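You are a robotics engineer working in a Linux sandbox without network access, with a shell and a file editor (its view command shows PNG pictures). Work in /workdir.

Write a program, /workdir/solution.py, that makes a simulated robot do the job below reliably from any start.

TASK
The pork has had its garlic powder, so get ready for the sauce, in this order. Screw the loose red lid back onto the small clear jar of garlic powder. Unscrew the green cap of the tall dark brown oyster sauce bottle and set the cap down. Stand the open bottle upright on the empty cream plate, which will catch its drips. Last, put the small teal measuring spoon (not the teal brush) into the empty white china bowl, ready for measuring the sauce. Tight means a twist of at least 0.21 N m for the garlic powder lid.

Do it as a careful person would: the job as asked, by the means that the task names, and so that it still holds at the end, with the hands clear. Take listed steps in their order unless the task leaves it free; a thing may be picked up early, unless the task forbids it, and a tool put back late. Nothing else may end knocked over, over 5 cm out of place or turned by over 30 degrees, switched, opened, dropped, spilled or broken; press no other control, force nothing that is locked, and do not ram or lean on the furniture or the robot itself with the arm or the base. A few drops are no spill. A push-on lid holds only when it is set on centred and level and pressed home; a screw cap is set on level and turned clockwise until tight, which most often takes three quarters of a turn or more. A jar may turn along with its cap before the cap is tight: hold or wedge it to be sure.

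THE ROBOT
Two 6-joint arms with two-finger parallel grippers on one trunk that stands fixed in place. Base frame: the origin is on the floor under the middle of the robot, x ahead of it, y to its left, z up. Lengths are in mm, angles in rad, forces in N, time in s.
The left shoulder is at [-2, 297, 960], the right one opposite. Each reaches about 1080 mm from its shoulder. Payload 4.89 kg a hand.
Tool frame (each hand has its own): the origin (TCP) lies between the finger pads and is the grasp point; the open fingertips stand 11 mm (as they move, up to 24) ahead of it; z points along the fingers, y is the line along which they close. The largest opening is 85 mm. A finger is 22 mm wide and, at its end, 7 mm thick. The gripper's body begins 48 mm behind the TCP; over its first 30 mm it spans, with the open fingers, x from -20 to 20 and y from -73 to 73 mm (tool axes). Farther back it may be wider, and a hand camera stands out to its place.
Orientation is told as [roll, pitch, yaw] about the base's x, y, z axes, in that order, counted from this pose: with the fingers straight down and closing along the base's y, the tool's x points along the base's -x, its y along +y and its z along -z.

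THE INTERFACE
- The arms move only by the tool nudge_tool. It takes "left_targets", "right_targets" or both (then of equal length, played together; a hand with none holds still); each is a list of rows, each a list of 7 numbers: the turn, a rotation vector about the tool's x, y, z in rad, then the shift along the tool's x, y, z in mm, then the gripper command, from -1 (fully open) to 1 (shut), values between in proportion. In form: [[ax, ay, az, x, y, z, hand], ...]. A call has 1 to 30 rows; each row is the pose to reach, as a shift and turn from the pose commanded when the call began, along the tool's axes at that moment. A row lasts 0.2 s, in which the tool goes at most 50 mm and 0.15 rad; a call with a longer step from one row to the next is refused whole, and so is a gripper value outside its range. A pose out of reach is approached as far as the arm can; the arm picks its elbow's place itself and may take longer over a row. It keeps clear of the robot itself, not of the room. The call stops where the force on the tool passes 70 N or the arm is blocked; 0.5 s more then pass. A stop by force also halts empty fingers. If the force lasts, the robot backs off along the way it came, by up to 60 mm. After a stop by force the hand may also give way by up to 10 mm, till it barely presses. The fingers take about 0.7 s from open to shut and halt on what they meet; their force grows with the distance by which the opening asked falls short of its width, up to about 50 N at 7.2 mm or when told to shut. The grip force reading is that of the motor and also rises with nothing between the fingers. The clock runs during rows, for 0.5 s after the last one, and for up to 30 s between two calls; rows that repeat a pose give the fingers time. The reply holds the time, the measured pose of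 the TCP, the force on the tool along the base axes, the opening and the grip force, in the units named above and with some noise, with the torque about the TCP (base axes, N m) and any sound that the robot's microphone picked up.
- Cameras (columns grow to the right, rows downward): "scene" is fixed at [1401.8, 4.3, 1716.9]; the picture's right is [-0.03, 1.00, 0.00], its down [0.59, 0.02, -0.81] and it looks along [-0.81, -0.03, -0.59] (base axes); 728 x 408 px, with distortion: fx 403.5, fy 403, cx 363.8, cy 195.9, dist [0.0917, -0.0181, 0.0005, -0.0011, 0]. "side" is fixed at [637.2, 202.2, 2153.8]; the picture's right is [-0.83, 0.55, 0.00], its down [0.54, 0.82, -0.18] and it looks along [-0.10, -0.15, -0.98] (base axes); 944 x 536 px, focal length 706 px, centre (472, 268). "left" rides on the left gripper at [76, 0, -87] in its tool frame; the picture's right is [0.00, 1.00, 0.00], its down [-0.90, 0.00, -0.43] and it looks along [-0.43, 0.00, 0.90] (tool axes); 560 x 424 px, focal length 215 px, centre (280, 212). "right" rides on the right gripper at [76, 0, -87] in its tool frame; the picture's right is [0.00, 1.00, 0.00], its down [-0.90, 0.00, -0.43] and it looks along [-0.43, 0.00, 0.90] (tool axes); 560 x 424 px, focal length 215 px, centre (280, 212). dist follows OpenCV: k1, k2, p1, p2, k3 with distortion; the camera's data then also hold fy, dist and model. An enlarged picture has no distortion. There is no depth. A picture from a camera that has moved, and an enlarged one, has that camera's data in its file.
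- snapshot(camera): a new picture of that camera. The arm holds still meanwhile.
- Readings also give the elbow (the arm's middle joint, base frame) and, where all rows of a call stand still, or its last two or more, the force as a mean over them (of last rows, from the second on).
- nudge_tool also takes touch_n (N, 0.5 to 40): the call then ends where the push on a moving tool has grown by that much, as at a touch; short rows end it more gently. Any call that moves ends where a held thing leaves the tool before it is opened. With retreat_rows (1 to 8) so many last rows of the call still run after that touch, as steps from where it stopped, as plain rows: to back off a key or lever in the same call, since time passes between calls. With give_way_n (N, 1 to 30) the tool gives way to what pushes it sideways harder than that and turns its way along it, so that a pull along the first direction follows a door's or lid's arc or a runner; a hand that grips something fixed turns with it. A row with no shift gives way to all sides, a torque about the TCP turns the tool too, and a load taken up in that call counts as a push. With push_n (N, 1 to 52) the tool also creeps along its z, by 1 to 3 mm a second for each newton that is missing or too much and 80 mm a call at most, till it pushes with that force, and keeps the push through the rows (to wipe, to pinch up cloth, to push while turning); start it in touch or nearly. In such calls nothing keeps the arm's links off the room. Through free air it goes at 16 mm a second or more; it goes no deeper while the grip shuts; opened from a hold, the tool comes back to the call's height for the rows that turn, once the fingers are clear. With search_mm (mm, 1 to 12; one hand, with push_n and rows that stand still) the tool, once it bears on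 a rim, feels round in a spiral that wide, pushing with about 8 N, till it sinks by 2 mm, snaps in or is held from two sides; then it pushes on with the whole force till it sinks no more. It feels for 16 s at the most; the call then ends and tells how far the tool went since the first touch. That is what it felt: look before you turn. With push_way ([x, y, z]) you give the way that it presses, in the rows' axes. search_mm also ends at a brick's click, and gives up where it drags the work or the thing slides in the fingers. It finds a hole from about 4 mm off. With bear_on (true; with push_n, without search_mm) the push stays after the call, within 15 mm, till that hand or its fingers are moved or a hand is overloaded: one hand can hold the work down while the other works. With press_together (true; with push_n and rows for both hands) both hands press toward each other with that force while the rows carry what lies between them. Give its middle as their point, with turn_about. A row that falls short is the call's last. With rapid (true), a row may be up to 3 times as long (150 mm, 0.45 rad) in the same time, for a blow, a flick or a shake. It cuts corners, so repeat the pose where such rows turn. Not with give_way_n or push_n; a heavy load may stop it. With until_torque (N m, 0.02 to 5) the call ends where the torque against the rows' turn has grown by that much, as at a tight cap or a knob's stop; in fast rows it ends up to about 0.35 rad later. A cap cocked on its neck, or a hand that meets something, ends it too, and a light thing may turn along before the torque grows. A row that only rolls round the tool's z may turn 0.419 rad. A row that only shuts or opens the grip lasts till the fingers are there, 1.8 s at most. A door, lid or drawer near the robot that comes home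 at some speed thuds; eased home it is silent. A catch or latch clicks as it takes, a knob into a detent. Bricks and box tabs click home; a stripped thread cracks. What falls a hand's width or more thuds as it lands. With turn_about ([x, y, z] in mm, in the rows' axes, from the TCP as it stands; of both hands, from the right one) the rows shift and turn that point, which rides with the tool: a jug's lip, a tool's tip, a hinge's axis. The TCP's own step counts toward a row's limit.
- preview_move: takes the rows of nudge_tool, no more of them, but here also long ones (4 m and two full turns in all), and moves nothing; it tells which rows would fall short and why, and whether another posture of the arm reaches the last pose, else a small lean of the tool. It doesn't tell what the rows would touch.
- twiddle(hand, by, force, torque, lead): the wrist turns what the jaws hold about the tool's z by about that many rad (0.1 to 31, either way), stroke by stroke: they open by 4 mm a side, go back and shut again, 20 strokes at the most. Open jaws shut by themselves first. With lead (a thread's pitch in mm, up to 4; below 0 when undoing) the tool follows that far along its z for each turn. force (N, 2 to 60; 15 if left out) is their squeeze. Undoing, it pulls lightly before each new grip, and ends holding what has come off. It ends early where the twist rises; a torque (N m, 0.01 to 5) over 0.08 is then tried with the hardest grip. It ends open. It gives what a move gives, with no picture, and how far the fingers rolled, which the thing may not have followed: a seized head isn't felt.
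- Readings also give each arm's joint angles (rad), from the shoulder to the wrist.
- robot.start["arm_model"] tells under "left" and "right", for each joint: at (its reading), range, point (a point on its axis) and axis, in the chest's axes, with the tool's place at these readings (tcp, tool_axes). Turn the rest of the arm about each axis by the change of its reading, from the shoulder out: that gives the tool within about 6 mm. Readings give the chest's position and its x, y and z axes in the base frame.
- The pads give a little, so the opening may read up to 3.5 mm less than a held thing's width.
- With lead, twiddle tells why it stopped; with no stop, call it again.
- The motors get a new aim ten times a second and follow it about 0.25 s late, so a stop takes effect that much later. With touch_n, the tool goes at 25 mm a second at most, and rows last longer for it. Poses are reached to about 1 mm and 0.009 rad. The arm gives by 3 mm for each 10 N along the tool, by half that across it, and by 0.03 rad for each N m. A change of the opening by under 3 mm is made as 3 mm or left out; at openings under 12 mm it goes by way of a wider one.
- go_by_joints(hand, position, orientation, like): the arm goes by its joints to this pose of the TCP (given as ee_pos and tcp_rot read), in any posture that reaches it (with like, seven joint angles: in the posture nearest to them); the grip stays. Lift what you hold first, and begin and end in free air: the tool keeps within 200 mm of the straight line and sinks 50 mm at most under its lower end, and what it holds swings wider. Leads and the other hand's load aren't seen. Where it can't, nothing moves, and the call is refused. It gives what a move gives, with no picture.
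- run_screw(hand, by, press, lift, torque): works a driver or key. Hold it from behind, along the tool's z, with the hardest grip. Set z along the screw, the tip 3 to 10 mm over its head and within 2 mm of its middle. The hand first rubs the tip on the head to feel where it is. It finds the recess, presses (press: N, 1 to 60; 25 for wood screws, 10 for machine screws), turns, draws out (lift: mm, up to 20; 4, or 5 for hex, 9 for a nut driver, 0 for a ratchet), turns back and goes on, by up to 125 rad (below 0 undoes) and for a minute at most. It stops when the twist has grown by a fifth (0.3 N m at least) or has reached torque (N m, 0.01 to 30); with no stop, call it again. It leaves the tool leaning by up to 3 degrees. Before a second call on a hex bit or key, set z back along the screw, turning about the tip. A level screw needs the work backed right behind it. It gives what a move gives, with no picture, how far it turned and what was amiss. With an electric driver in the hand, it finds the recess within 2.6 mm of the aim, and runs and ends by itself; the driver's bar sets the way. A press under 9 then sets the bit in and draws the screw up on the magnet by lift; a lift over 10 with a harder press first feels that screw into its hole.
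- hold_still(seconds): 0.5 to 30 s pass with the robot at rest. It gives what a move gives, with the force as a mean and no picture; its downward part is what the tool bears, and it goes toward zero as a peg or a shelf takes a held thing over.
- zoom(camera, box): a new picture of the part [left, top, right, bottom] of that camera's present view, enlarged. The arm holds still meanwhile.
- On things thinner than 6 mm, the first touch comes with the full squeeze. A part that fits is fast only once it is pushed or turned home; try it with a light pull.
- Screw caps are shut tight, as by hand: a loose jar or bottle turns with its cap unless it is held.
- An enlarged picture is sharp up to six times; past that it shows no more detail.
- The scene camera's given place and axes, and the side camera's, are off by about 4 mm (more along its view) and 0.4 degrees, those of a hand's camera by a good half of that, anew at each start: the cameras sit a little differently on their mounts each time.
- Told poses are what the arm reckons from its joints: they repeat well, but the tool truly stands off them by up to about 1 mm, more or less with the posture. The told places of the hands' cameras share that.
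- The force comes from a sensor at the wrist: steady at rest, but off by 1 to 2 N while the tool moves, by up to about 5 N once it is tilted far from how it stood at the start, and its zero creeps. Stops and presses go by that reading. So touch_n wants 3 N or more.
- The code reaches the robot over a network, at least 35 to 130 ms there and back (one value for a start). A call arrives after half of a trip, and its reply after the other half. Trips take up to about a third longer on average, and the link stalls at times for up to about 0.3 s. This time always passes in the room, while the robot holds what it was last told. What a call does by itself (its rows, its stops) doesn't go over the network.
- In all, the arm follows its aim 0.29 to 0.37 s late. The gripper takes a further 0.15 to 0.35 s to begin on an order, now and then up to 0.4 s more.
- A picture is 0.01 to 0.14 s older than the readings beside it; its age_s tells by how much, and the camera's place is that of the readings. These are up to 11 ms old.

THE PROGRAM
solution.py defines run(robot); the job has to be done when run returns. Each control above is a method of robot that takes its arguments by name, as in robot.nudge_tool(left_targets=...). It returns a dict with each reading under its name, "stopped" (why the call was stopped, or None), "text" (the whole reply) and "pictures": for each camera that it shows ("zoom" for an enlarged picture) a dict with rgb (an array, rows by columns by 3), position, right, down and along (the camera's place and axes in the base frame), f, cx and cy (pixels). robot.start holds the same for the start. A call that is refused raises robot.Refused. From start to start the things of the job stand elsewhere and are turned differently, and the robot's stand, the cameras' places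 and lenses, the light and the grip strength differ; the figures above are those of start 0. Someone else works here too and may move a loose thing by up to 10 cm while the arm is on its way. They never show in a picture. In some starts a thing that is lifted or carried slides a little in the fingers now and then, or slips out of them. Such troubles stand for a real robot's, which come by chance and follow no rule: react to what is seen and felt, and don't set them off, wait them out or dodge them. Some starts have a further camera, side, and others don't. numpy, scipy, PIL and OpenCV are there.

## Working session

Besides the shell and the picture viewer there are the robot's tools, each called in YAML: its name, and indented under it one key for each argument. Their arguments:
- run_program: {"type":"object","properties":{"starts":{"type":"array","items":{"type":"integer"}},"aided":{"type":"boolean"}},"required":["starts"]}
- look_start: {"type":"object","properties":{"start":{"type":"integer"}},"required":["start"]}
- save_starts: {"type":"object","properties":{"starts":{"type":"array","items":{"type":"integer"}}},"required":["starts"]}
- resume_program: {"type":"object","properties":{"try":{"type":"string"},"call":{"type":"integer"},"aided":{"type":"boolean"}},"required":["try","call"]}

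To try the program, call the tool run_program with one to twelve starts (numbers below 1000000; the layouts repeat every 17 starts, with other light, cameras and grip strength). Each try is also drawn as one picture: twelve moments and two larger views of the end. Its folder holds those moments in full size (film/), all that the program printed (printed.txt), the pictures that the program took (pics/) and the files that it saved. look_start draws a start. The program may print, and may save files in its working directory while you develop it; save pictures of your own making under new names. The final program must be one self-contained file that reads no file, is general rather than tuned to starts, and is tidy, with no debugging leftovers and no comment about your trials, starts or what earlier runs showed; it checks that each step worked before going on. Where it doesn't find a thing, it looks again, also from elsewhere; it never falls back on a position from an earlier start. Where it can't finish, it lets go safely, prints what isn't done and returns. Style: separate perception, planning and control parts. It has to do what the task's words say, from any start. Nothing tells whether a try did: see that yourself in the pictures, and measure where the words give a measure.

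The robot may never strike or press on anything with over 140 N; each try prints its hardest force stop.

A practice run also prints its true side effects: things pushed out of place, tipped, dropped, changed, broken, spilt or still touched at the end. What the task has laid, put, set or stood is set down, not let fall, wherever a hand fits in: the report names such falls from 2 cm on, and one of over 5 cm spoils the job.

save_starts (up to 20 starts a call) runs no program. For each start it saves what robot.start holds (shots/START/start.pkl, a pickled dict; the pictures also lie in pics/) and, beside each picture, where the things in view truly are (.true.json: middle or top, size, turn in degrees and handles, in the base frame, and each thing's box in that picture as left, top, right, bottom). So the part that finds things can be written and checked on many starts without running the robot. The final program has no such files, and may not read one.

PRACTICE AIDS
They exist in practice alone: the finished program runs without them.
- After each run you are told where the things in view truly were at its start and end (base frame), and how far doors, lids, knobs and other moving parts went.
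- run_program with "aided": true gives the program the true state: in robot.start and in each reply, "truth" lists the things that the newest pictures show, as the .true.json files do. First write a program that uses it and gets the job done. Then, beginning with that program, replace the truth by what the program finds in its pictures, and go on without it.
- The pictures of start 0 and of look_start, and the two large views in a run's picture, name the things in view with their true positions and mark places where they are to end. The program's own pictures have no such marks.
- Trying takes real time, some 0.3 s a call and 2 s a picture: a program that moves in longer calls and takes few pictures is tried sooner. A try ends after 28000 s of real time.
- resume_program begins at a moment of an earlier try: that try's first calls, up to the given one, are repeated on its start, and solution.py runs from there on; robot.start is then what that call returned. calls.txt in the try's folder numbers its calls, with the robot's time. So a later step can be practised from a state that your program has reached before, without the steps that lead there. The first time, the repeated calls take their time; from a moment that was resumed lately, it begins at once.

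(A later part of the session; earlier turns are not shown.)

```bash
cd /workdir && cat dev/parts/e_job.py
```

```text
# ======================================================================================
# The steps of the job
# ======================================================================================

class Bench:
    """The hands and the sight, with the ways of looking and handling that the steps share."""

    PARK = make_pose((380, 380), 1330)
    LOOKOUTS = [make_pose((590, -130), 1310), make_pose((480, -20), 1330, 0.5),
                make_pose((620, -330), 1290, 0.0, (0.0, -0.3)), make_pose((560, -60), 1290, 0.6, (0.17, -0.25))]
    SWERVES = (0.0, 1.3, -1.3, 2.4, -2.4)

    def __init__(self, robot):
        self.link = Link(robot)
        self.sight = Sight(self.link)
        self.places = self.sight.places
        chest = np.array(robot.start["chest position"], float)
        self.left, self.right = (Hand(self.link, side, Planner(robot.start["arm_model"][side], chest, self.places))
                                 for side in ("left", "right"))
        self.free_place, self.misses = None, 0

    def varied(self, yaw):
        """A spin of the tool, changed after each miss so that things are seen and taken another way."""
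        return yaw + self.SWERVES[self.misses % len(self.SWERVES)]

    def viewpoint(self, xy, stations, yaw):
        hand = self.right
        return hand.plan.viewpoint(xy, stations, hand.gap, self.varied(yaw), hand.load)

    def outlook(self, xy, z, back=0.0):
        return self.right.plan.outlook(xy, z, back + (0, -40, 40)[self.misses % 3])

    def survey(self):
        """Find the things from above, from further lookouts while any is missing."""
        self.left.travel(self.PARK)
        views = self.sight.overviews
        for lookout in self.LOOKOUTS:
            self.right.travel(lookout)
            views += self.sight.take_all()
            self.places["pork bowl"] = find_pork_bowl(views)
            missing = [name for name in self.sight.looks
                       if name not in self.places and not self.sight.find(name, views)]
            if not missing and self.places["pork bowl"] is not None:
                break
        if missing:
            raise Setback(f"the {missing[0]} is nowhere to be seen")
        self.free_place = self.places["lid"]

    def search(self, name):
        """Look for a thing that is not where it was: from here, then from the lookouts."""
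        views = self.sight.take_all()
        for lookout in self.LOOKOUTS:
            if self.sight.find(name, views):
                return
            self.right.travel(lookout)
            views = self.sight.take_all() + views[:1]
        if not self.sight.find(name, views):
            raise Setback(f"the {name} is nowhere to be seen")

    def locate(self, name, viewpoint, calibrating=False):
        """A thing's pose, measured from the pose that viewpoint gives for its place."""
        for _ in range(3):
            if name in self.places:
                self.right.travel(viewpoint(self.places[name]))
                pose = self.sight.measure(name, calibrating)
                if pose is not None:
                    return pose
                self.misses += 1
            self.search(name)
        raise Setback(f"the {name} does not show clearly")

    def confirm(self, name, within, sure=Sight.SURE):
        """Measure a thing once more from where the hand is; it must not have moved."""
        before = self.places[name]
        pose = self.sight.measure(name, sure=sure)
        if pose is None or distance(pose, before) > within:
            raise Setback(f"the {name} is no longer where it was")
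        return pose

    def pick_disc(self, name, spheres, depth):
        """Pick up the lid or the cap where it lies, with the TCP so far over its foot."""
        hand, radius = self.right, self.sight.looks[name].radius
        hand.grip(min(WIDE_OPEN, 2 * radius + 24))
        stations = [(1030, 0), (1100, 0), (1200, 0), (1260, -40)]
        thing = self.locate(name, lambda xy: self.viewpoint(xy, stations, hand.told[5]))
        way = hand.plan.descent(thing[:2], thing[2] + depth + 45, thing[2] + depth, hand.gap, hand.told[5])
        if way is None:
            raise Setback(f"no room for the hand at the {name}")
        hand.travel(way[0])
        thing = self.confirm(name, 6.0)
        if hand.feel(make_pose(thing, thing[2] + depth, hand.told[5]), 5.0):
            raise Setback(f"the fingers touched something beside the {name}")
        hand.grip(0)
        if abs(hand.gap - 2 * radius) > 6:
            raise Setback(f"the fingers missed the {name}")
        del self.places[name]
        hand.take(thing, spheres)
        hand.go(raised(hand.told, 22), 20.0)

    def set_down(self):
        """Set the right hand's load down on a bare part of the counter; returns the place."""
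        hand, view = self.right, self.sight.take("scene")
        opening = min(hand.gap + 18, WIDE_OPEN)
        nearby = [self.free_place] + [self.free_place + way * heading(angle) for way in (30, 60, 90, 120)
                                      for angle in np.arange(12) * np.pi / 6]
        if "cap" in self.places:
            nearby = [xy for xy in nearby if distance(xy, self.places["cap"]) > 100]
        way = hand.plan.put_down([xy for xy in nearby if is_bare(view, xy, 30)], hand.hold, opening, hand.load)
        if way is None:
            raise Setback("no free place on the counter")
        hand.travel(way[0], 30.0)
        if not hand.feel(raised(way[1], -12), 4.0, 3.0):
            raise Setback("the load did not reach the counter")
        place = hand.hold.thing(hand.pose)[:2]
        hand.grip(opening)
        hand.go(drawn_back(hand.told, 50), 20.0)
        return place

    def empty_hand(self):
        self.right.withdraw(50.0)
        if self.right.hold is not None:
            self.set_down()

    def stand_clear(self):
        self.right.travel(self.LOOKOUTS[0])


class JarClosing:
    """Sets the lid on the jar and screws it tight; the jar is kept from turning by pressing it down."""

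    GRASP_DEPTH = 20.0
    LOOSE_OPENING = 77.0
    GIVE = 0.43
    PARTING_PUSH, LIGHT_PUSH, HARD_PUSH = 5.0, 22.0, 42.0
    SNUG, TIGHT, ENOUGH = 0.15, 0.33, 0.28
    LEAST_TURN = 3.7

    def __init__(self, bench):
        self.bench, self.hand, self.sight = bench, bench.right, bench.sight
        self.grasp, self.foot, self.span, self.turned = None, LID_HOME, None, 0.0

    def __call__(self):
        if self.sight.looks["jar"] is SHUT_JAR:
            self.return_to_lid()
        else:
            if self.hand.hold is None:
                self.pick_lid()
            self.seat_lid()
        self.tighten()

    def pick_lid(self):
        self.sight.looks["lid"] = LOOSE_LID
        self.hand.grip(WIDE_OPEN)
        if not self.sight.calibrated():
            self.calibrate()
        self.sight.watch()
        self.bench.pick_disc("lid", LID_SPHERES, self.GRASP_DEPTH)
        del self.sight.looks["lid"]

    def calibrate(self):
        """Learn the right camera's mount from the lid, seen from high up and from opposite sides."""
        bench, hand = self.bench, self.hand
        stations = [(1200, 0), (1260, 0), (1260, -60)]
        lid = bench.locate("lid", lambda xy: bench.viewpoint(xy, stations, 0.0), True)
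        for pose in hand.plan.half_turn(lid[:2], [1030, 1090, 1150, 1240], 0.3) or []:
            hand.travel(pose)
            if self.sight.measure("lid", True) is None:
                raise Setback("the lid is no longer where it was")

    def check_lid(self):
        """Measure how the lid now lies in the hand; one that lies askew or too deep is set down again."""
        hand = self.hand
        hold = self.sight.held_lid(hand.hold)
        if hold is None or hold.axes[2, 2] > -np.cos(0.3) or hold.foot[2] < 7:
            self.bench.places["lid"] = self.bench.set_down()
            raise Setback("the lid did not lie well in the hand")
        hand.hold = hold

    def spins(self):
        span = self.hand.plan.stroke(self.bench.places["jar"], LID_HOME + self.GRASP_DEPTH, self.LOOSE_OPENING,
                                     2.6, ignore=("jar",))
        if span is None:
            self.bench.search("jar")
            raise Setback("no room to turn the lid")
        return span

    def seat_lid(self):
        """Lower the lid over the jar's neck, shifting it toward wherever it lands on the rim."""
        bench, hand = self.bench, self.hand
        stations = [(JAR_RIM + rise, ahead) for rise, ahead in ((49, 66), (49, 40), (94, 66), (154, 66), (230, 40))]
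        jar = bench.locate("jar", lambda xy: bench.viewpoint(xy, stations, self.spins()[1]), True)
        self.check_lid()
        low, high = self.span = self.spins()
        yaw = float(np.clip(hand.told[5], min(low + 0.4, high), high))
        hand.travel(hand.hold.level(jar, JAR_RIM + 12, yaw), 25.0)
        aim, step, last = jar[:2].copy(), 0.9, np.zeros(2)
        for _ in range(10):
            self.check_lid()
            hand.go(hand.hold.level(aim, JAR_RIM + 5, yaw), 5.0)
            hand.rest()
            free_force, free_torque = hand.force, hand.torque
            if self.sinks(aim):
                return self.bear_on(aim)
            hand.rest(raised(hand.told, -8 * self.GIVE))
            if hand.force[2] - free_force[2] < 3 and self.sinks(aim):
                return self.bear_on(aim)
            toward = self.contact_side(hand.force - free_force, hand.torque - free_torque)
            hand.go(hand.hold.level(aim, JAR_RIM + 7, yaw), 5.0)
            step = float(np.clip(step * (0.6 if toward @ last < -0.3 else 1.3), 0.5, 2.5))
            aim, last = aim + step * toward, toward
        raise Setback("the lid does not sink onto the jar's neck")

    def sinks(self, xy):
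        """Lower the lid till it touches; returns whether it has gone past the jar's rim."""
        hand = self.hand
        if not hand.feel(hand.hold.level(xy, LID_HOME - 3, hand.told[5])):
            hand.go(raised(hand.told, 35), 10.0)
            raise Setback("there is no jar under the lid")
        return hand.hold.thing(hand.pose)[2] < JAR_RIM - 6

    def contact_side(self, force, torque):
        """The level direction from the lid's middle to where it bears on the rim."""
        tool = self.hand.pose
        torque = 1000 * torque - np.cross(self.hand.hold.thing(tool)[:3] - tool[:3], force)
        return unit([-torque[1], torque[0]])

    def bear_on(self, xy):
        """Count the lid as seated if the neck bears a push on it."""
        hand = self.hand
        self.bench.places["jar"], self.grasp, self.foot = xy, hand.hold, hand.hold.thing(hand.pose)[2]
        if not self.press(self.LIGHT_PUSH) or np.linalg.norm(hand.torque[:2]) > 0.026 * hand.force[2]:
            hand.go(hand.hold.level(xy, JAR_RIM + 20, hand.told[5]), 5.0)
            raise Setback("the lid does not bear on the jar's neck")
        hand.hold, hand.load = None, None
        self.sight.looks["jar"], self.turned = SHUT_JAR, 0.0

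    def see_lid_on_jar(self):
        """The lid's pose on the jar; if it does not show there, the jar counts as open again."""
        stations = [(JAR_RIM + rise, 0) for rise in (70, 130, 230)]
        try:
            return self.bench.locate("jar", lambda xy: self.bench.viewpoint(xy, stations, self.hand.told[5]))
        except Setback:
            self.sight.looks["jar"] = OPEN_JAR
            raise

    def return_to_lid(self):
        hand = self.hand
        hand.grip(self.LOOSE_OPENING)
        jar = self.see_lid_on_jar()
        self.span = self.spins()
        hand.travel(make_pose(jar, JAR_RIM + 45, self.span[1]))
        if hand.feel(make_pose(jar, self.foot + self.GRASP_DEPTH, hand.told[5]), 5.0):
            raise Setback("the fingers touched the lid from above")

    def pressed(self, yaw, push):
        """The pose that turns the lid to a spin and presses the jar to the counter."""
        return self.grasp.level(self.bench.places["jar"], self.foot - self.GIVE * push, yaw)

    def press(self, push):
        """Press down with a force; returns whether it is felt."""
        hand = self.hand
        for _ in range(2):
            hand.go(self.pressed(hand.told[5], push), 5.0)
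            missing = push - hand.force[2]
            if abs(missing) < 4 or missing > 0.7 * push:
                break
            self.foot -= np.clip(self.GIVE * missing, -4.0, 4.0)
        return missing < 0.4 * push

    def turn(self, yaw, push, pace, **options):
        """Turn the lid to a spin under a push; returns whether the twist stopped it."""
        start = self.hand.told[5]
        if not self.press(push):
            raise Setback("the lid does not bear the hand's push")
        yaws = np.linspace(start, yaw, int(abs(yaw - start) / pace) + 2)[1:]
        stopped = self.hand.play([self.pressed(yaw, push) for yaw in yaws], **options)
        self.turned += start - self.hand.told[5]
        if stopped and "torque" not in stopped:
            raise Setback(f"the hand was stopped at the lid: {stopped}")
        return stopped is not None

    def let_go(self):
        """Open the fingers while they still keep the jar on the counter."""
        if self.hand.opening == 0:
            self.hand.go(self.pressed(self.hand.told[5], self.PARTING_PUSH), 6.0)
            self.hand.grip(self.LOOSE_OPENING)

    def regrip(self, yaw):
        """Take the lid anew: square to the fingers, and with their tips clear of the jar's shoulder."""
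        hand, xy = self.hand, self.bench.places["jar"]
        self.let_go()
        self.foot = float(np.clip(self.foot, LID_HOME, LID_HOME + 3))
        hand.go(make_pose(xy, self.foot + self.GRASP_DEPTH, yaw))
        hand.grip(0)
        if abs(hand.gap - 2 * LID_RADIUS) > 5:
            raise Setback("the fingers missed the lid on the jar")
        self.grasp = Hold(hand.told, make_pose(xy, self.foot))

    def run_on(self):
        """Turn the lid, stroke by stroke under a light push, till it is snug; too early a twist is a snag."""
        low, high = self.span
        for _ in range(int(3.5 * np.pi / (high - low)) + 1):
            self.regrip(high)
            if self.turn(low, self.LIGHT_PUSH, 0.1, until_torque=self.SNUG) and self.turned > self.LEAST_TURN:
                return
        raise Setback("the lid does not run down its thread")

    def wring(self, push):
        """Turn on slowly under a hard push; returns whether the twist shows that the lid is tight."""
        low, high = self.span
        self.regrip(min(max(self.hand.told[5], low + 0.7), high))
        self.hand.rest()
        idle = self.hand.torque[2]
        stopped = self.turn(max(low, self.hand.told[5] - 0.7), push, 0.04, until_torque=self.TIGHT)
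        return stopped or self.hand.torque[2] - idle > self.ENOUGH

    def tighten(self):
        self.run_on()
        if not any(self.wring(self.HARD_PUSH + more) for more in (0, 3, 6, 9)):
            raise Setback("the lid does not get tight")
        self.let_go()
        self.hand.go(raised(self.hand.told, 60), 20.0)
        self.see_lid_on_jar()


class BottleWork:
    """Opens the bottle, held by the left hand, and stands it on the plate."""

    GRASP_HEIGHT = 186.0
    CARRY_LEVEL = COUNTER + PLATE_RIM + 16
    FOOT_SWING = 6.0  # the foot of a bottle held by its tapering part swings away from the hand
    CAP_DEPTH = 21.0
    CAP_OPENING = 58.0
    LEAD = 3.3

    def __init__(self, bench):
        self.bench, self.left, self.right, self.sight = bench, bench.left, bench.right, bench.sight
        self.places = bench.places
        self.floor, self.loosened = COUNTER, False

    def cap_viewpoint(self, xy):
        stations = [(CAP_FOOT + 63, ahead) for ahead in (-30, -60, -90)]
        return self.bench.viewpoint(xy, stations, float(self.right.plan.arm.azimuth(xy)))

    def cap_spins(self, xy):
        return self.right.plan.stroke(xy, CAP_FOOT + self.CAP_DEPTH + 35, self.CAP_OPENING, 3.0, ignore=("bottle",))

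    def approach(self):
        """Bring the open left hand up to the bottle; returns the pose that grasps it from the side."""
        hand = self.left
        way = hand.plan.side_grasp(self.places["bottle"], self.floor + self.GRASP_HEIGHT, self.places["plate"])
        if way is None:
            raise Setback("no room for the left hand at the bottle")
        hand.grip(WIDE_OPEN)
        hand.travel(way[0])
        return way[1]

    def take(self, grasp):
        hand = self.left
        if hand.feel(grasp, 6.0, 5.0):
            raise Setback("the fingers touched something on the way to the bottle")
        hand.grip(0)
        if not 58 < hand.gap < 78:
            raise Setback("the fingers missed the bottle")
        self.note_hold()

    def grip_height(self):
        """How far up the tapering bottle the fingers are, by the gap between them."""
        return float(np.interp(self.left.gap, *BOTTLE_TAPER))

    def note_hold(self):
        hand = self.left
        self.places["bottle"] = hand.told[:2].copy()
        hand.take(make_pose(hand.pose, hand.pose[2] - self.grip_height()), BOTTLE_SPHERES)

    def over(self, floor):
        """The left hand's pose that has the bottle's foot at a height."""
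        return raised(self.left.told, floor + self.grip_height() - self.left.told[2])

    def lift(self, level):
        """Bring the bottle's foot to a height, however the bottle slides in the fingers meanwhile."""
        hand = self.left
        for _ in range(4):
            if abs(self.over(level)[2] - hand.told[2]) < 4:
                return self.note_hold()
            hand.go(self.over(level), 12.0)
        raise Setback("the bottle keeps sliding in the fingers")

    def catch(self):
        """After a slip, leave the bottle standing; by the plate's rim, where it would topple, lift it again."""
        hand, xy = self.left, self.places["bottle"]
        near, far = sorted(distance(place, self.places["plate"]) for place in (xy, hand.told))
        if far < PLATE_FLOOR_RADIUS - BOTTLE_RADIUS or near > PLATE_RADIUS + BOTTLE_RADIUS + 20:
            self.floor = COUNTER + (PLATE_FLOOR if far < PLATE_RADIUS else 0.0)
            hand.go(np.r_[(xy + hand.told[:2]) / 2, hand.told[2:]], 8.0)
            return self.release()
        for _ in range(3):
            with contextlib.suppress(Slip):
                hand.rest()
                if hand.gap < 30:
                    break
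                self.note_hold()
                hand.go(np.r_[xy, self.over(self.CARRY_LEVEL)[2:]], 12.0)
                return self.lift(self.CARRY_LEVEL)
        raise Setback("the bottle is no longer between the fingers")

    @contextlib.contextmanager
    def catching(self):
        try:
            yield
        except Slip:
            self.catch()
            raise

    def carry(self, xy, level):
        """Take the bottle over a place in short legs, seeing to its height after each."""
        hand = self.left
        self.lift(level)
        height = hand.told[2] - level
        for pose in hand.way_to(np.r_[xy, hand.told[2:]], 36.0, ignore=("bottle", "plate")):
            if hand.go(raised(pose, self.grip_height() - height), 18.0):
                raise Setback("the left hand was stopped with the bottle")
            self.lift(pose[2] - height)

    def lower(self, floor):
        """Lower the bottle till it stands and bears its own weight."""
        hand = self.left
        if not hand.feel(self.over(floor - 14), 5.0, 3.0):
            raise Setback("the bottle did not come to stand")
        hand.go(raised(hand.told, -3))
        self.floor = floor

    def release(self):
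        self.left.grip(WIDE_OPEN)
        self.left.go(drawn_back(self.left.told, 115), 20.0)

    def bring_in_reach(self):
        """Shift the bottle toward the free place if the right hand cannot get at its cap."""
        here = self.places["bottle"]
        if self.cap_spins(here) is not None:
            return
        places = [here + way * heading(angle) for way in range(20, 200, 15) for angle in np.arange(24) * np.pi / 12]
        toward = unit(self.bench.free_place - here)
        for xy in places:
            centres = BOTTLE_SPHERES[:, :3] + np.r_[xy, COUNTER]
            if (unit(xy - here) @ toward > 0.5 and self.cap_spins(xy + 8 * unit(here - xy)) is not None
                    and self.left.plan.room(centres, BOTTLE_SPHERES[:, 3], ("bottle",)).min() > 18):
                with self.catching():
                    self.carry(xy, COUNTER + 14)
                    return self.lower(COUNTER)
        raise Setback("the cap is out of the right hand's reach")

    def unscrew(self):
        self.right.grip(WIDE_OPEN)
        if self.left.hold is None:
            self.sight.watch()
            self.bench.locate("bottle", self.cap_viewpoint)
            grasp = self.approach()
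            self.bench.confirm("bottle", 4.0)
            self.take(grasp)
        self.bring_in_reach()
        self.right.travel(self.cap_viewpoint(self.places["bottle"]))
        cap = self.sight.measure("bottle")
        if cap is not None:
            self.twist_off(cap)
        elif not self.loosened:
            raise Setback("the cap does not show on the bottle")
        del self.sight.looks["bottle"]

    def twist_off(self, cap):
        """Turn the cap back, stroke by stroke, till it lifts off without a pull."""
        hand, span = self.right, self.cap_spins(cap[:2])
        if span is None:
            raise Setback("no room to turn the cap")
        grasp, stroke = make_pose(cap, CAP_FOOT + self.CAP_DEPTH, span[0]), span[1] - span[0]
        hand.travel(raised(grasp, 35))
        hand.grip(self.CAP_OPENING)
        if hand.feel(grasp, 6.0):
            raise Setback("the fingers touched the cap from above")
        for _ in range(int(4 * np.pi / stroke) + 1):
            hand.grip(0)
            if abs(hand.gap - 2 * CAP_RADIUS) > 6:
                raise Setback("the fingers missed the cap")
            self.loosened = True
            if hand.go(raised(spun(grasp, stroke), self.LEAD * stroke / (2 * np.pi)), turn_step=0.12):
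                raise Setback("the hand was stopped at the cap")
            if not hand.feel(raised(hand.told, 24), 6.0, 3.0) and hand.gap > CAP_RADIUS:
                return hand.take(make_pose(hand.pose, hand.pose[2] - self.CAP_DEPTH), CAP_SPHERES)
            hand.grip(self.CAP_OPENING)
            grasp[2] = min(grasp[2] + 1.0, CAP_FOOT + self.CAP_DEPTH + 2)
            hand.go(grasp)
        raise Setback("the cap does not come off")

    def set_cap_down(self):
        bench = self.bench
        self.sight.looks["cap"] = LOOSE_CAP
        if self.right.hold is None:
            bench.pick_disc("cap", CAP_SPHERES, self.CAP_DEPTH + 3)
        self.places["cap"] = bench.set_down()
        self.right.grip(WIDE_OPEN)
        bench.confirm("cap", 25.0)

    def find_open_bottle(self):
        """Look for the open bottle from the lookouts and note its place."""
        for lookout in self.bench.LOOKOUTS[::-1]:
            self.right.travel(lookout)
            xy = find_band(self.sight.take_all(), self.places["bottle"], self.floor)
            if xy is not None:
                self.places["bottle"] = xy
                return
        raise Setback("the open bottle does not show upright")

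    def find_plate(self):
        """The plate's place, from the fixed cameras too where the bottle hides it from the hand's."""
        for _ in range(2):
            self.right.travel(self.bench.outlook(self.places["plate"], 1300, 250))
            if self.sight.measure("plate", sure=0.4) is not None:
                break
            self.bench.search("plate")
        return self.places["plate"]

    def stand_on_plate(self):
        bench = self.bench
        if self.left.hold is None:
            self.find_open_bottle()
            self.take(self.approach())
        plate = self.find_plate()
        with self.catching():
            self.carry(plate - self.FOOT_SWING * heading(self.left.told[5]), self.CARRY_LEVEL)
            bench.confirm("plate", 10.0, 0.35)
            self.lower(COUNTER + PLATE_FLOOR)
        self.release()
        bottle = find_band(self.sight.watch(), plate, self.floor)
        if bottle is None or distance(bottle, self.places["plate"]) > 24:
            raise Setback("the bottle does not show on the plate")
        self.left.travel(bench.PARK)

    def let_go(self):
        """Stand the bottle where it is, if it is held, and take the left hand away."""
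        if self.left.hold is not None:
            self.lower(COUNTER)
            self.release()
        self.left.travel(self.bench.PARK)


class SpoonPlacing:
    """Puts the measuring spoon into the bowl."""

    OPENING = 26.0
    FINGER_TRAVEL = 7.0  # closing at a slant, the lower finger would rise off the counter by a share of this

    def __init__(self, bench):
        self.bench, self.hand, self.sight = bench, bench.right, bench.sight
        self.lifted = False

    def __call__(self):
        if self.hand.hold is None:
            if self.lifted and self.lies_in_bowl():
                return
            self.pick(self.locate())
        self.put()
        if not self.lies_in_bowl():
            raise Setback("the spoon does not show in the bowl")

    def locate(self):
        """The spoon's pose, once views from two places agree on it; the upright brush fails that test."""
        bench, hand = self.bench, self.hand
        hand.grip(WIDE_OPEN)
        guess = find_spoon(self.sight.take_all() if bench.misses else self.sight.overviews)
        for lookout in bench.LOOKOUTS:
            for _ in range(3):
                outlook = None if guess is None else bench.outlook(guess[:2], 1110)
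                if outlook is None:
                    break
                hand.travel(outlook)
                views = self.sight.watch()
                earlier, guess = guess, find_spoon(views)
                if guess is not None and distance(guess, earlier) < 20:
                    match, spoon = fit_spoon(self.sight.close_up(guess[:3], 90), guess, 9.0)
                    if match > 0.4:
                        bench.places["brush"] = find_brush(self.sight.overviews[:3] + views, spoon)
                        return spoon
                    break
            hand.travel(lookout)
            guess = find_spoon(self.sight.take_all())
        raise Setback("the spoon is nowhere to be seen")

    def pick(self, spoon):
        hand = self.hand
        way = hand.plan.spoon_grasp(spoon, self.OPENING, hand.told[5])
        if way is None:
            raise Setback("no room for the hand at the spoon")
        upper, grasp, askew = way
        hand.grip(self.OPENING + FINGER_WIDTH * abs(askew))
        hand.travel(upper)
        match, again = fit_spoon(self.sight.close_up(spoon[:3], 90), spoon, 9.0)
        if match < 0.2 or distance(again, spoon) > 8:
            raise Setback("the spoon is no longer where it was")
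        hand.go(drawn_back(grasp, 30))
        hand.feel(drawn_back(grasp, -10), 4.0, 3.0)
        hand.go(raised(hand.told, -self.FINGER_TRAVEL * abs(tool_axes(grasp)[2, 1])))
        hand.grip(0)
        if not 2.5 < hand.gap < 20:
            raise Setback("the fingers missed the spoon")
        hand.take(spun(spoon, askew), SPOON_SPHERES)
        self.lifted = True
        hand.go(upper, 15.0)

    def way_in(self, bowl):
        way = self.hand.plan.spoon_release(bowl[:2], self.hand.hold, self.OPENING, self.hand.told[5])
        if way is None:
            raise Setback("no room for the hand in the bowl")
        return way

    def put(self):
        hand = self.hand
        upper, lower = self.way_in(self.bench.locate("bowl", lambda xy: self.way_in(xy)[0]))
        hand.travel(upper, 25.0)
        if hand.feel(raised(lower, -10), 3.0, 3.0) and hand.pose[2] > lower[2] + 25:
            hand.go(upper, 20.0)
            raise Setback("the spoon touched something above its place in the bowl")
        hand.grip(self.OPENING)
        hand.go(raised(upper, 25), 20.0)

    def lies_in_bowl(self):
        self.hand.grip(WIDE_OPEN)
        bowl = self.bench.locate("bowl", lambda xy: self.bench.outlook(xy, 1150))
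        return teal_area(self.sight.take("right"), bowl[:2], COUNTER + 40, 0, 80) > 600


def attempt(bench, step, tries=6):
    """Do a step, backing off and trying again after a setback; returns the last setback if all tries fail."""
    for count in range(tries):
        bench.misses = count
        try:
            if count:
                bench.right.withdraw(50.0)
                if bench.left.hold is None:
                    bench.left.withdraw(110.0)
            step()
            return None
        except Setback as setback:
            trouble = setback
    return trouble


def run(robot):
    bench = Bench(robot)
    bottle = BottleWork(bench)
    steps = [("finding the things", bench.survey),
             ("screwing the lid onto the garlic powder jar", JarClosing(bench)),
             ("unscrewing the oyster sauce cap", bottle.unscrew),
             ("setting the cap down", bottle.set_cap_down),
             ("standing the bottle on the plate", bottle.stand_on_plate),
             ("putting the spoon into the bowl", SpoonPlacing(bench))]
    for index, (_, step) in enumerate(steps):
        trouble = attempt(bench, step)
        if trouble is not None:
            print(f"Not done: {'; '.join(name for name, _ in steps[index:])} ({trouble}).")
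            attempt(bench, bench.empty_hand, 2)
            attempt(bench, bottle.let_go, 2)
            break
    attempt(bench, bench.stand_clear, 2)
```

```bash
cd /workdir && cat dev/parts/a_head.py dev/parts/d_ctl.py
```

```text
"""Close the garlic powder, open the oyster sauce, stand it on the plate, put the spoon in the bowl.

Lengths are in mm, angles in rad, forces in N, all in the robot's base frame.
A tool pose is [x, y, z, lean_x, lean_y, yaw]: from "fingers straight down" the tool is spun by
yaw about the vertical and then leant by the level rotation vector (lean_x, lean_y).

Parts: the things' shapes, geometry, perception, planning, control, and the steps of the job.
"""
import contextlib
import copy
import itertools

import cv2
import numpy as np
from scipy import ndimage, optimize
from scipy.spatial.transform import Rotation

# ======================================================================================
# The things' shapes
# ======================================================================================

COUNTER = 914.0
WIDE_OPEN, FINGER_WIDTH = 85.0, 22.0
WORK_AREA = ((300.0, -620.0), (1100.0, 420.0))
LID_RADIUS, LID_HEIGHT = 32.0, 16.0
JAR_RIM = COUNTER + 112.0
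LID_HOME = JAR_RIM - 13.0
CAP_RADIUS, CAP_HEIGHT = 20.5, 14.0
CAP_FOOT = COUNTER + 283.0
BAND_RADIUS, BAND_LEVEL = 24.5, 237.0
BOTTLE_RADIUS = 42.0
BOTTLE_TAPER = ((40.0, 55.0, 68.3, 78.0), (268.0, 224.0, 186.0, 158.0))  # widths, and their heights
PLATE_RADIUS, PLATE_RIM, PLATE_FLOOR, PLATE_FLOOR_RADIUS = 100.0, 24.0, 5.0, 62.0
BOWL_RIM = 87.0
BOWL_INSIDE = ((42, 56, 62, 69, 76, 99), (10, 20, 30, 60, 87, 200))  # radii, and their heights
PORK_BOWL_RADIUS, PORK_BOWL_FOOT, PORK_BOWL_HEIGHT = 168.0, 125.0, 141.0
SPOON_HEAD, SPOON_HEAD_RADIUS, SPOON_END = -49.5, 15.5, 65.0

# What the arms keep clear of: stacks of rings (foot and top above the counter, outer and inner radius).
SOLIDS = {
    "bottle": [(0, 135, 42, 0), (135, 165, 39, 0), (165, 195, 36, 0), (195, 230, 32, 0), (230, 265, 27, 0),
               (265, 298, 22, 0)],
    "jar": [(0, 100, 39, 0), (100, 118, 33, 0)],
    "bowl": [(0, 30, 68, 40), (30, 60, 76, 61), (60, 88, 83, 70)],
    "plate": [(0, 25, 101, 0)],
    "pork bowl": [(0, 55, 115, 0), (55, 85, 138, 0), (85, 112, 156, 0), (112, 142, 170, 0)],
    "brush": [(0, 78, 60, 0), (78, 130, 42, 0)],
}


# ======================================================================================
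# Geometry
# ======================================================================================

FINGERS_DOWN = np.diag([-1.0, 1.0, -1.0])


def unit(vector):
    vector = np.asarray(vector, float)
    return vector / np.maximum(np.linalg.norm(vector, axis=-1, keepdims=True), 1e-9)


def heading(angle):
    return np.stack([np.cos(angle), np.sin(angle)], axis=-1)


def bearing(vector):
    return float(np.arctan2(vector[1], vector[0]))


def distance(a, b):
    return float(np.hypot(a[0] - b[0], a[1] - b[1]))


def wrapped(angle):
    return (angle + np.pi) % (2 * np.pi) - np.pi


def make_pose(xy, z, yaw=0.0, lean=(0.0, 0.0)):
    return np.array([xy[0], xy[1], z, lean[0], lean[1], yaw], float)


def lean_toward(direction, angle):
    """The lean that swings the fingertips toward a level direction."""
    return angle * np.array([direction[1], -direction[0]])


def shifted(pose, shift):
    return pose + np.r_[shift, 0.0, 0.0, 0.0]


def raised(pose, rise):
    return shifted(pose, (0.0, 0.0, rise))


def spun(pose, turn):
    return pose + np.array([0.0, 0.0, 0.0, 0.0, 0.0, turn])


def drawn_back(pose, way):
    return shifted(pose, -way * tool_axes(pose)[:, 2])


def tool_axes(poses):
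    """The tool's axes (as columns) for one pose or an array of poses."""
    poses = np.asarray(poses, float)
    lean = Rotation.from_rotvec(poses[..., 3:6] * (1.0, 1.0, 0.0))
    spin = Rotation.from_rotvec(poses[..., 3:6] * (0.0, 0.0, 1.0))
    return (lean * spin).as_matrix() @ FINGERS_DOWN


def pose_from_axes(position, axes, near_yaw):
    swing = np.cross([0.0, 0.0, -1.0], axes[:, 2])
    lean = unit(swing) * np.arctan2(np.linalg.norm(swing), -axes[2, 2])
    spin = Rotation.from_rotvec(-lean).as_matrix() @ axes @ FINGERS_DOWN
    yaw = near_yaw + wrapped(np.arctan2(spin[1, 0], spin[0, 0]) - near_yaw)
    return np.r_[position, lean[:2], yaw]


def placed(points, pose):
    """A thing's own points in the base frame; its pose is told like a tool's, by its foot."""
    return pose[:3] + points @ (tool_axes(pose) @ FINGERS_DOWN).T


def poses_between(start, goal, step, turn_step):
    """Evenly spaced poses after start, up to and including goal."""
    change = goal - start
    count = max(1.0, np.linalg.norm(change[:3]) / step,
                (np.linalg.norm(change[3:5]) + abs(change[5])) / turn_step)
    count = int(np.ceil(count))
    return start + np.outer(np.arange(1, count + 1) / count, change)


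def fingertip_reach(opening):
    """How far the fingertips stand ahead of the TCP at an opening."""
    return float(np.interp(opening, [0, 20, 41, 64, 76, 85], [24, 23.5, 21.5, 17.5, 14, 11]))


def hand_spheres(opening):
    """The gripper and its camera as spheres (x, y, z, radius) in the tool frame."""
    half, tip = opening / 2, fingertip_reach(opening)
    knuckle = 49 + opening / 8
    spheres = [(76, 0, -87, 24), (50, 0, -100, 17), (-38, 0, -88, 22), (-38, 0, -58, 17), (0, 0, -68, 27)]
    spheres += [(0, 0, z, 41) for z in range(-92, -300, -20)]
    for side in (-1, 1):
        spheres += [(x, side * (half + 4), tip - back, 6) for x in (-6, 6) for back in (6, 16)]
        spheres += [(0, side * (half + 9), tip - 30, 13), (0, side * (half + 13), tip - 48, 16),
                    (0, side * knuckle, -58, 18), (0, side * (knuckle - 16), -72, 21)]
    return np.array(spheres, float)


class Hold:
    """How a thing lies in the hand: its foot and its axes in the tool frame."""

    def __init__(self, tool, thing):
        axes = tool_axes(tool)
        self.foot = (thing[:3] - tool[:3]) @ axes
        self.axes = axes.T @ tool_axes(thing) @ FINGERS_DOWN

    def thing(self, tool):
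        """The thing's pose at a pose of the tool."""
        axes = tool_axes(tool)
        return pose_from_axes(tool[:3] + axes @ self.foot, axes @ self.axes @ FINGERS_DOWN, 0.0)

    def tool(self, thing, near_yaw):
        """The tool's pose that gives the thing a pose."""
        axes = tool_axes(thing) @ FINGERS_DOWN @ self.axes.T
        return pose_from_axes(thing[:3] - axes @ self.foot, axes, near_yaw)

    def level(self, xy, z, yaw):
        """The tool's pose, at a spin of its own, that has the thing level with its foot at a place."""
        pose = make_pose(xy, z, yaw)
        pose[3:5] = np.cross(tool_axes(pose) @ self.axes[:, 2], (0.0, 0.0, 1.0))[:2]
        return shifted(pose, -tool_axes(pose) @ self.foot)

    def spheres(self, own):
        """The thing's own spheres (x, y, z, radius) in the tool frame."""
        return np.c_[self.foot + own[:, :3] @ self.axes.T, own[:, 3]]


# ======================================================================================
# Control
# ======================================================================================

class Setback(Exception):
    """A step did not work; it may be tried again."""


class Slip(Setback):
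    """What a hand held has slipped out of its fingers."""


class Link:
    """The robot's controls, with the newest readings kept."""

    def __init__(self, robot):
        self.robot = robot
        self.readings = robot.start

    def call(self, control, **arguments):
        try:
            reply = getattr(self.robot, control)(**arguments)
        except self.robot.Refused as refusal:
            raise Setback(f"{control} was refused: {refusal}") from refusal
        if "left_ee_pos" in reply:
            self.readings = reply
        return reply

    def pose(self, side, near_yaw=0.0):
        axes = Rotation.from_euler("xyz", self.readings[f"{side}_tcp_rot"]).as_matrix() @ FINGERS_DOWN
        return pose_from_axes(np.array(self.readings[f"{side}_ee_pos"], float), axes, near_yaw)

    def gap(self, side):
        return float(self.readings[f"{side}_finger_gap"])


class Hand:
    """Moves one arm; keeps track of the pose that it was last told and of what it carries."""

    def __init__(self, link, side, planner):
        self.link, self.side, self.plan = link, side, planner
        self.opening = WIDE_OPEN
        self.told = link.pose(side)
        self.hold, self.load, self.empty_gap = None, None, 0.0

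    def reading(self, name):
        return np.array(self.link.readings[f"{self.side}_{name}"], float)

    @property
    def pose(self):
        return self.link.pose(self.side, self.told[5])

    @property
    def gap(self):
        return self.link.gap(self.side)

    @property
    def force(self):
        return self.reading("ft_force")

    @property
    def torque(self):
        return self.reading("ft_torque")

    def rows(self, poses):
        axes = tool_axes(self.told)
        turns = Rotation.from_matrix(axes.T @ tool_axes(poses)).as_rotvec()
        shifts = (poses[:, :3] - self.told[:3]) @ axes
        return np.c_[turns, shifts, np.full(len(poses), 1 - 2 * self.opening / WIDE_OPEN)].tolist()

    def play(self, poses, **options):
        """Run through poses; returns why the arm stopped early, or None."""
        poses, stopped = np.atleast_2d(poses), None
        while len(poses) and not stopped:
            turned = np.linalg.norm(poses[:, 3:] - self.told[3:], axis=1)
            count = max(1, min(30, int(np.argmax(np.r_[turned, np.inf] > 2.8))))
            part, poses = poses[:count], poses[count:]
            reply = self.link.call("nudge_tool", **{f"{self.side}_targets": self.rows(part)}, **options)
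            stopped = reply["stopped"]
            self.told = self.pose if "short by" in reply["text"] else self.told_after(part, stopped)
            if "left the tool" in str(stopped) or (self.hold is not None and self.gap < self.empty_gap):
                self.hold, self.load = None, None
                raise Slip(f"what the {self.side} hand held has slipped out")
        return stopped

    def told_after(self, poses, stopped):
        """The commanded pose after a call: its last, the measured one, or the nearest on its way."""
        if not stopped:
            return poses[-1].copy()
        if "line" not in stopped:
            return self.pose
        way = np.concatenate([poses_between(a, b, 0.1, 0.002) for a, b in zip([self.told, *poses], poses)])
        return way[np.argmin(np.linalg.norm((way - self.pose) * (1, 1, 1, 30, 30, 30), axis=1))]

    def go(self, goal, step=40.0, turn_step=0.14, **options):
        return self.play(poses_between(self.told, goal, step, turn_step), **options)

    def feel(self, goal, force=4.0, step=4.0):
        """Go toward a pose; returns whether the hand touched something on the way."""
        return self.go(goal, step, touch_n=force) is not None

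    def way_to(self, goal, step, ignore=()):
        """Poses a step apart along a route that is clear of the known things."""
        if goal is None:
            raise Setback(f"no pose with room for the {self.side} hand")
        route = self.plan.route(self.told, goal, self.gap, self.load, ignore)
        if route is None:
            raise Setback(f"no clear way for the {self.side} hand")
        return [pose for a, b in zip([self.told] + route, route) if np.abs(b - a).max() > 1e-6
                for pose in poses_between(a, b, step, 0.14)]

    def travel(self, goal, step=40.0):
        """Go to a pose by a clear route, and make up for what the tool then stands off it."""
        poses = self.way_to(goal, step)
        stopped = self.play(poses) if poses else None
        off = self.pose[:3] - goal[:3]
        if stopped or np.linalg.norm(off) > 15:
            self.told = self.pose
            raise Setback(f"the {self.side} hand did not get to its pose: {stopped}")
        if np.linalg.norm(off) > 1.2:
            self.told[:3] = self.pose[:3]
            self.go(goal)

    def grip(self, opening):
        """Set the fingers' opening; 0 squeezes whatever is between them, any other lets it go."""
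        if opening or self.hold is None:
            self.hold, self.load = None, None
        if opening != self.opening:
            self.opening = opening
            self.play(self.told)

    def rest(self, pose=None):
        """Stand still, here or at a pose close by, so that force and torque are read as means."""
        return self.play(np.tile(self.told if pose is None else pose, (4, 1)))

    def take(self, thing, spheres):
        """Note that the hand carries a thing that now has a pose."""
        self.hold, self.empty_gap = Hold(self.pose, thing), max(1.5, self.gap / 2 - 6)
        self.load = self.hold.spheres(spheres)

    def withdraw(self, way):
        """Let go of anything but a load, and draw back along the fingers if they are near something."""
        if self.hold is None and self.opening == 0:
            self.grip(min(self.gap + 18, WIDE_OPEN))
        if self.told[2] < COUNTER + 60 or self.plan.clearance(self.told, self.gap, self.load)[0] < 12:
            self.go(drawn_back(self.told, way), 15.0)
```

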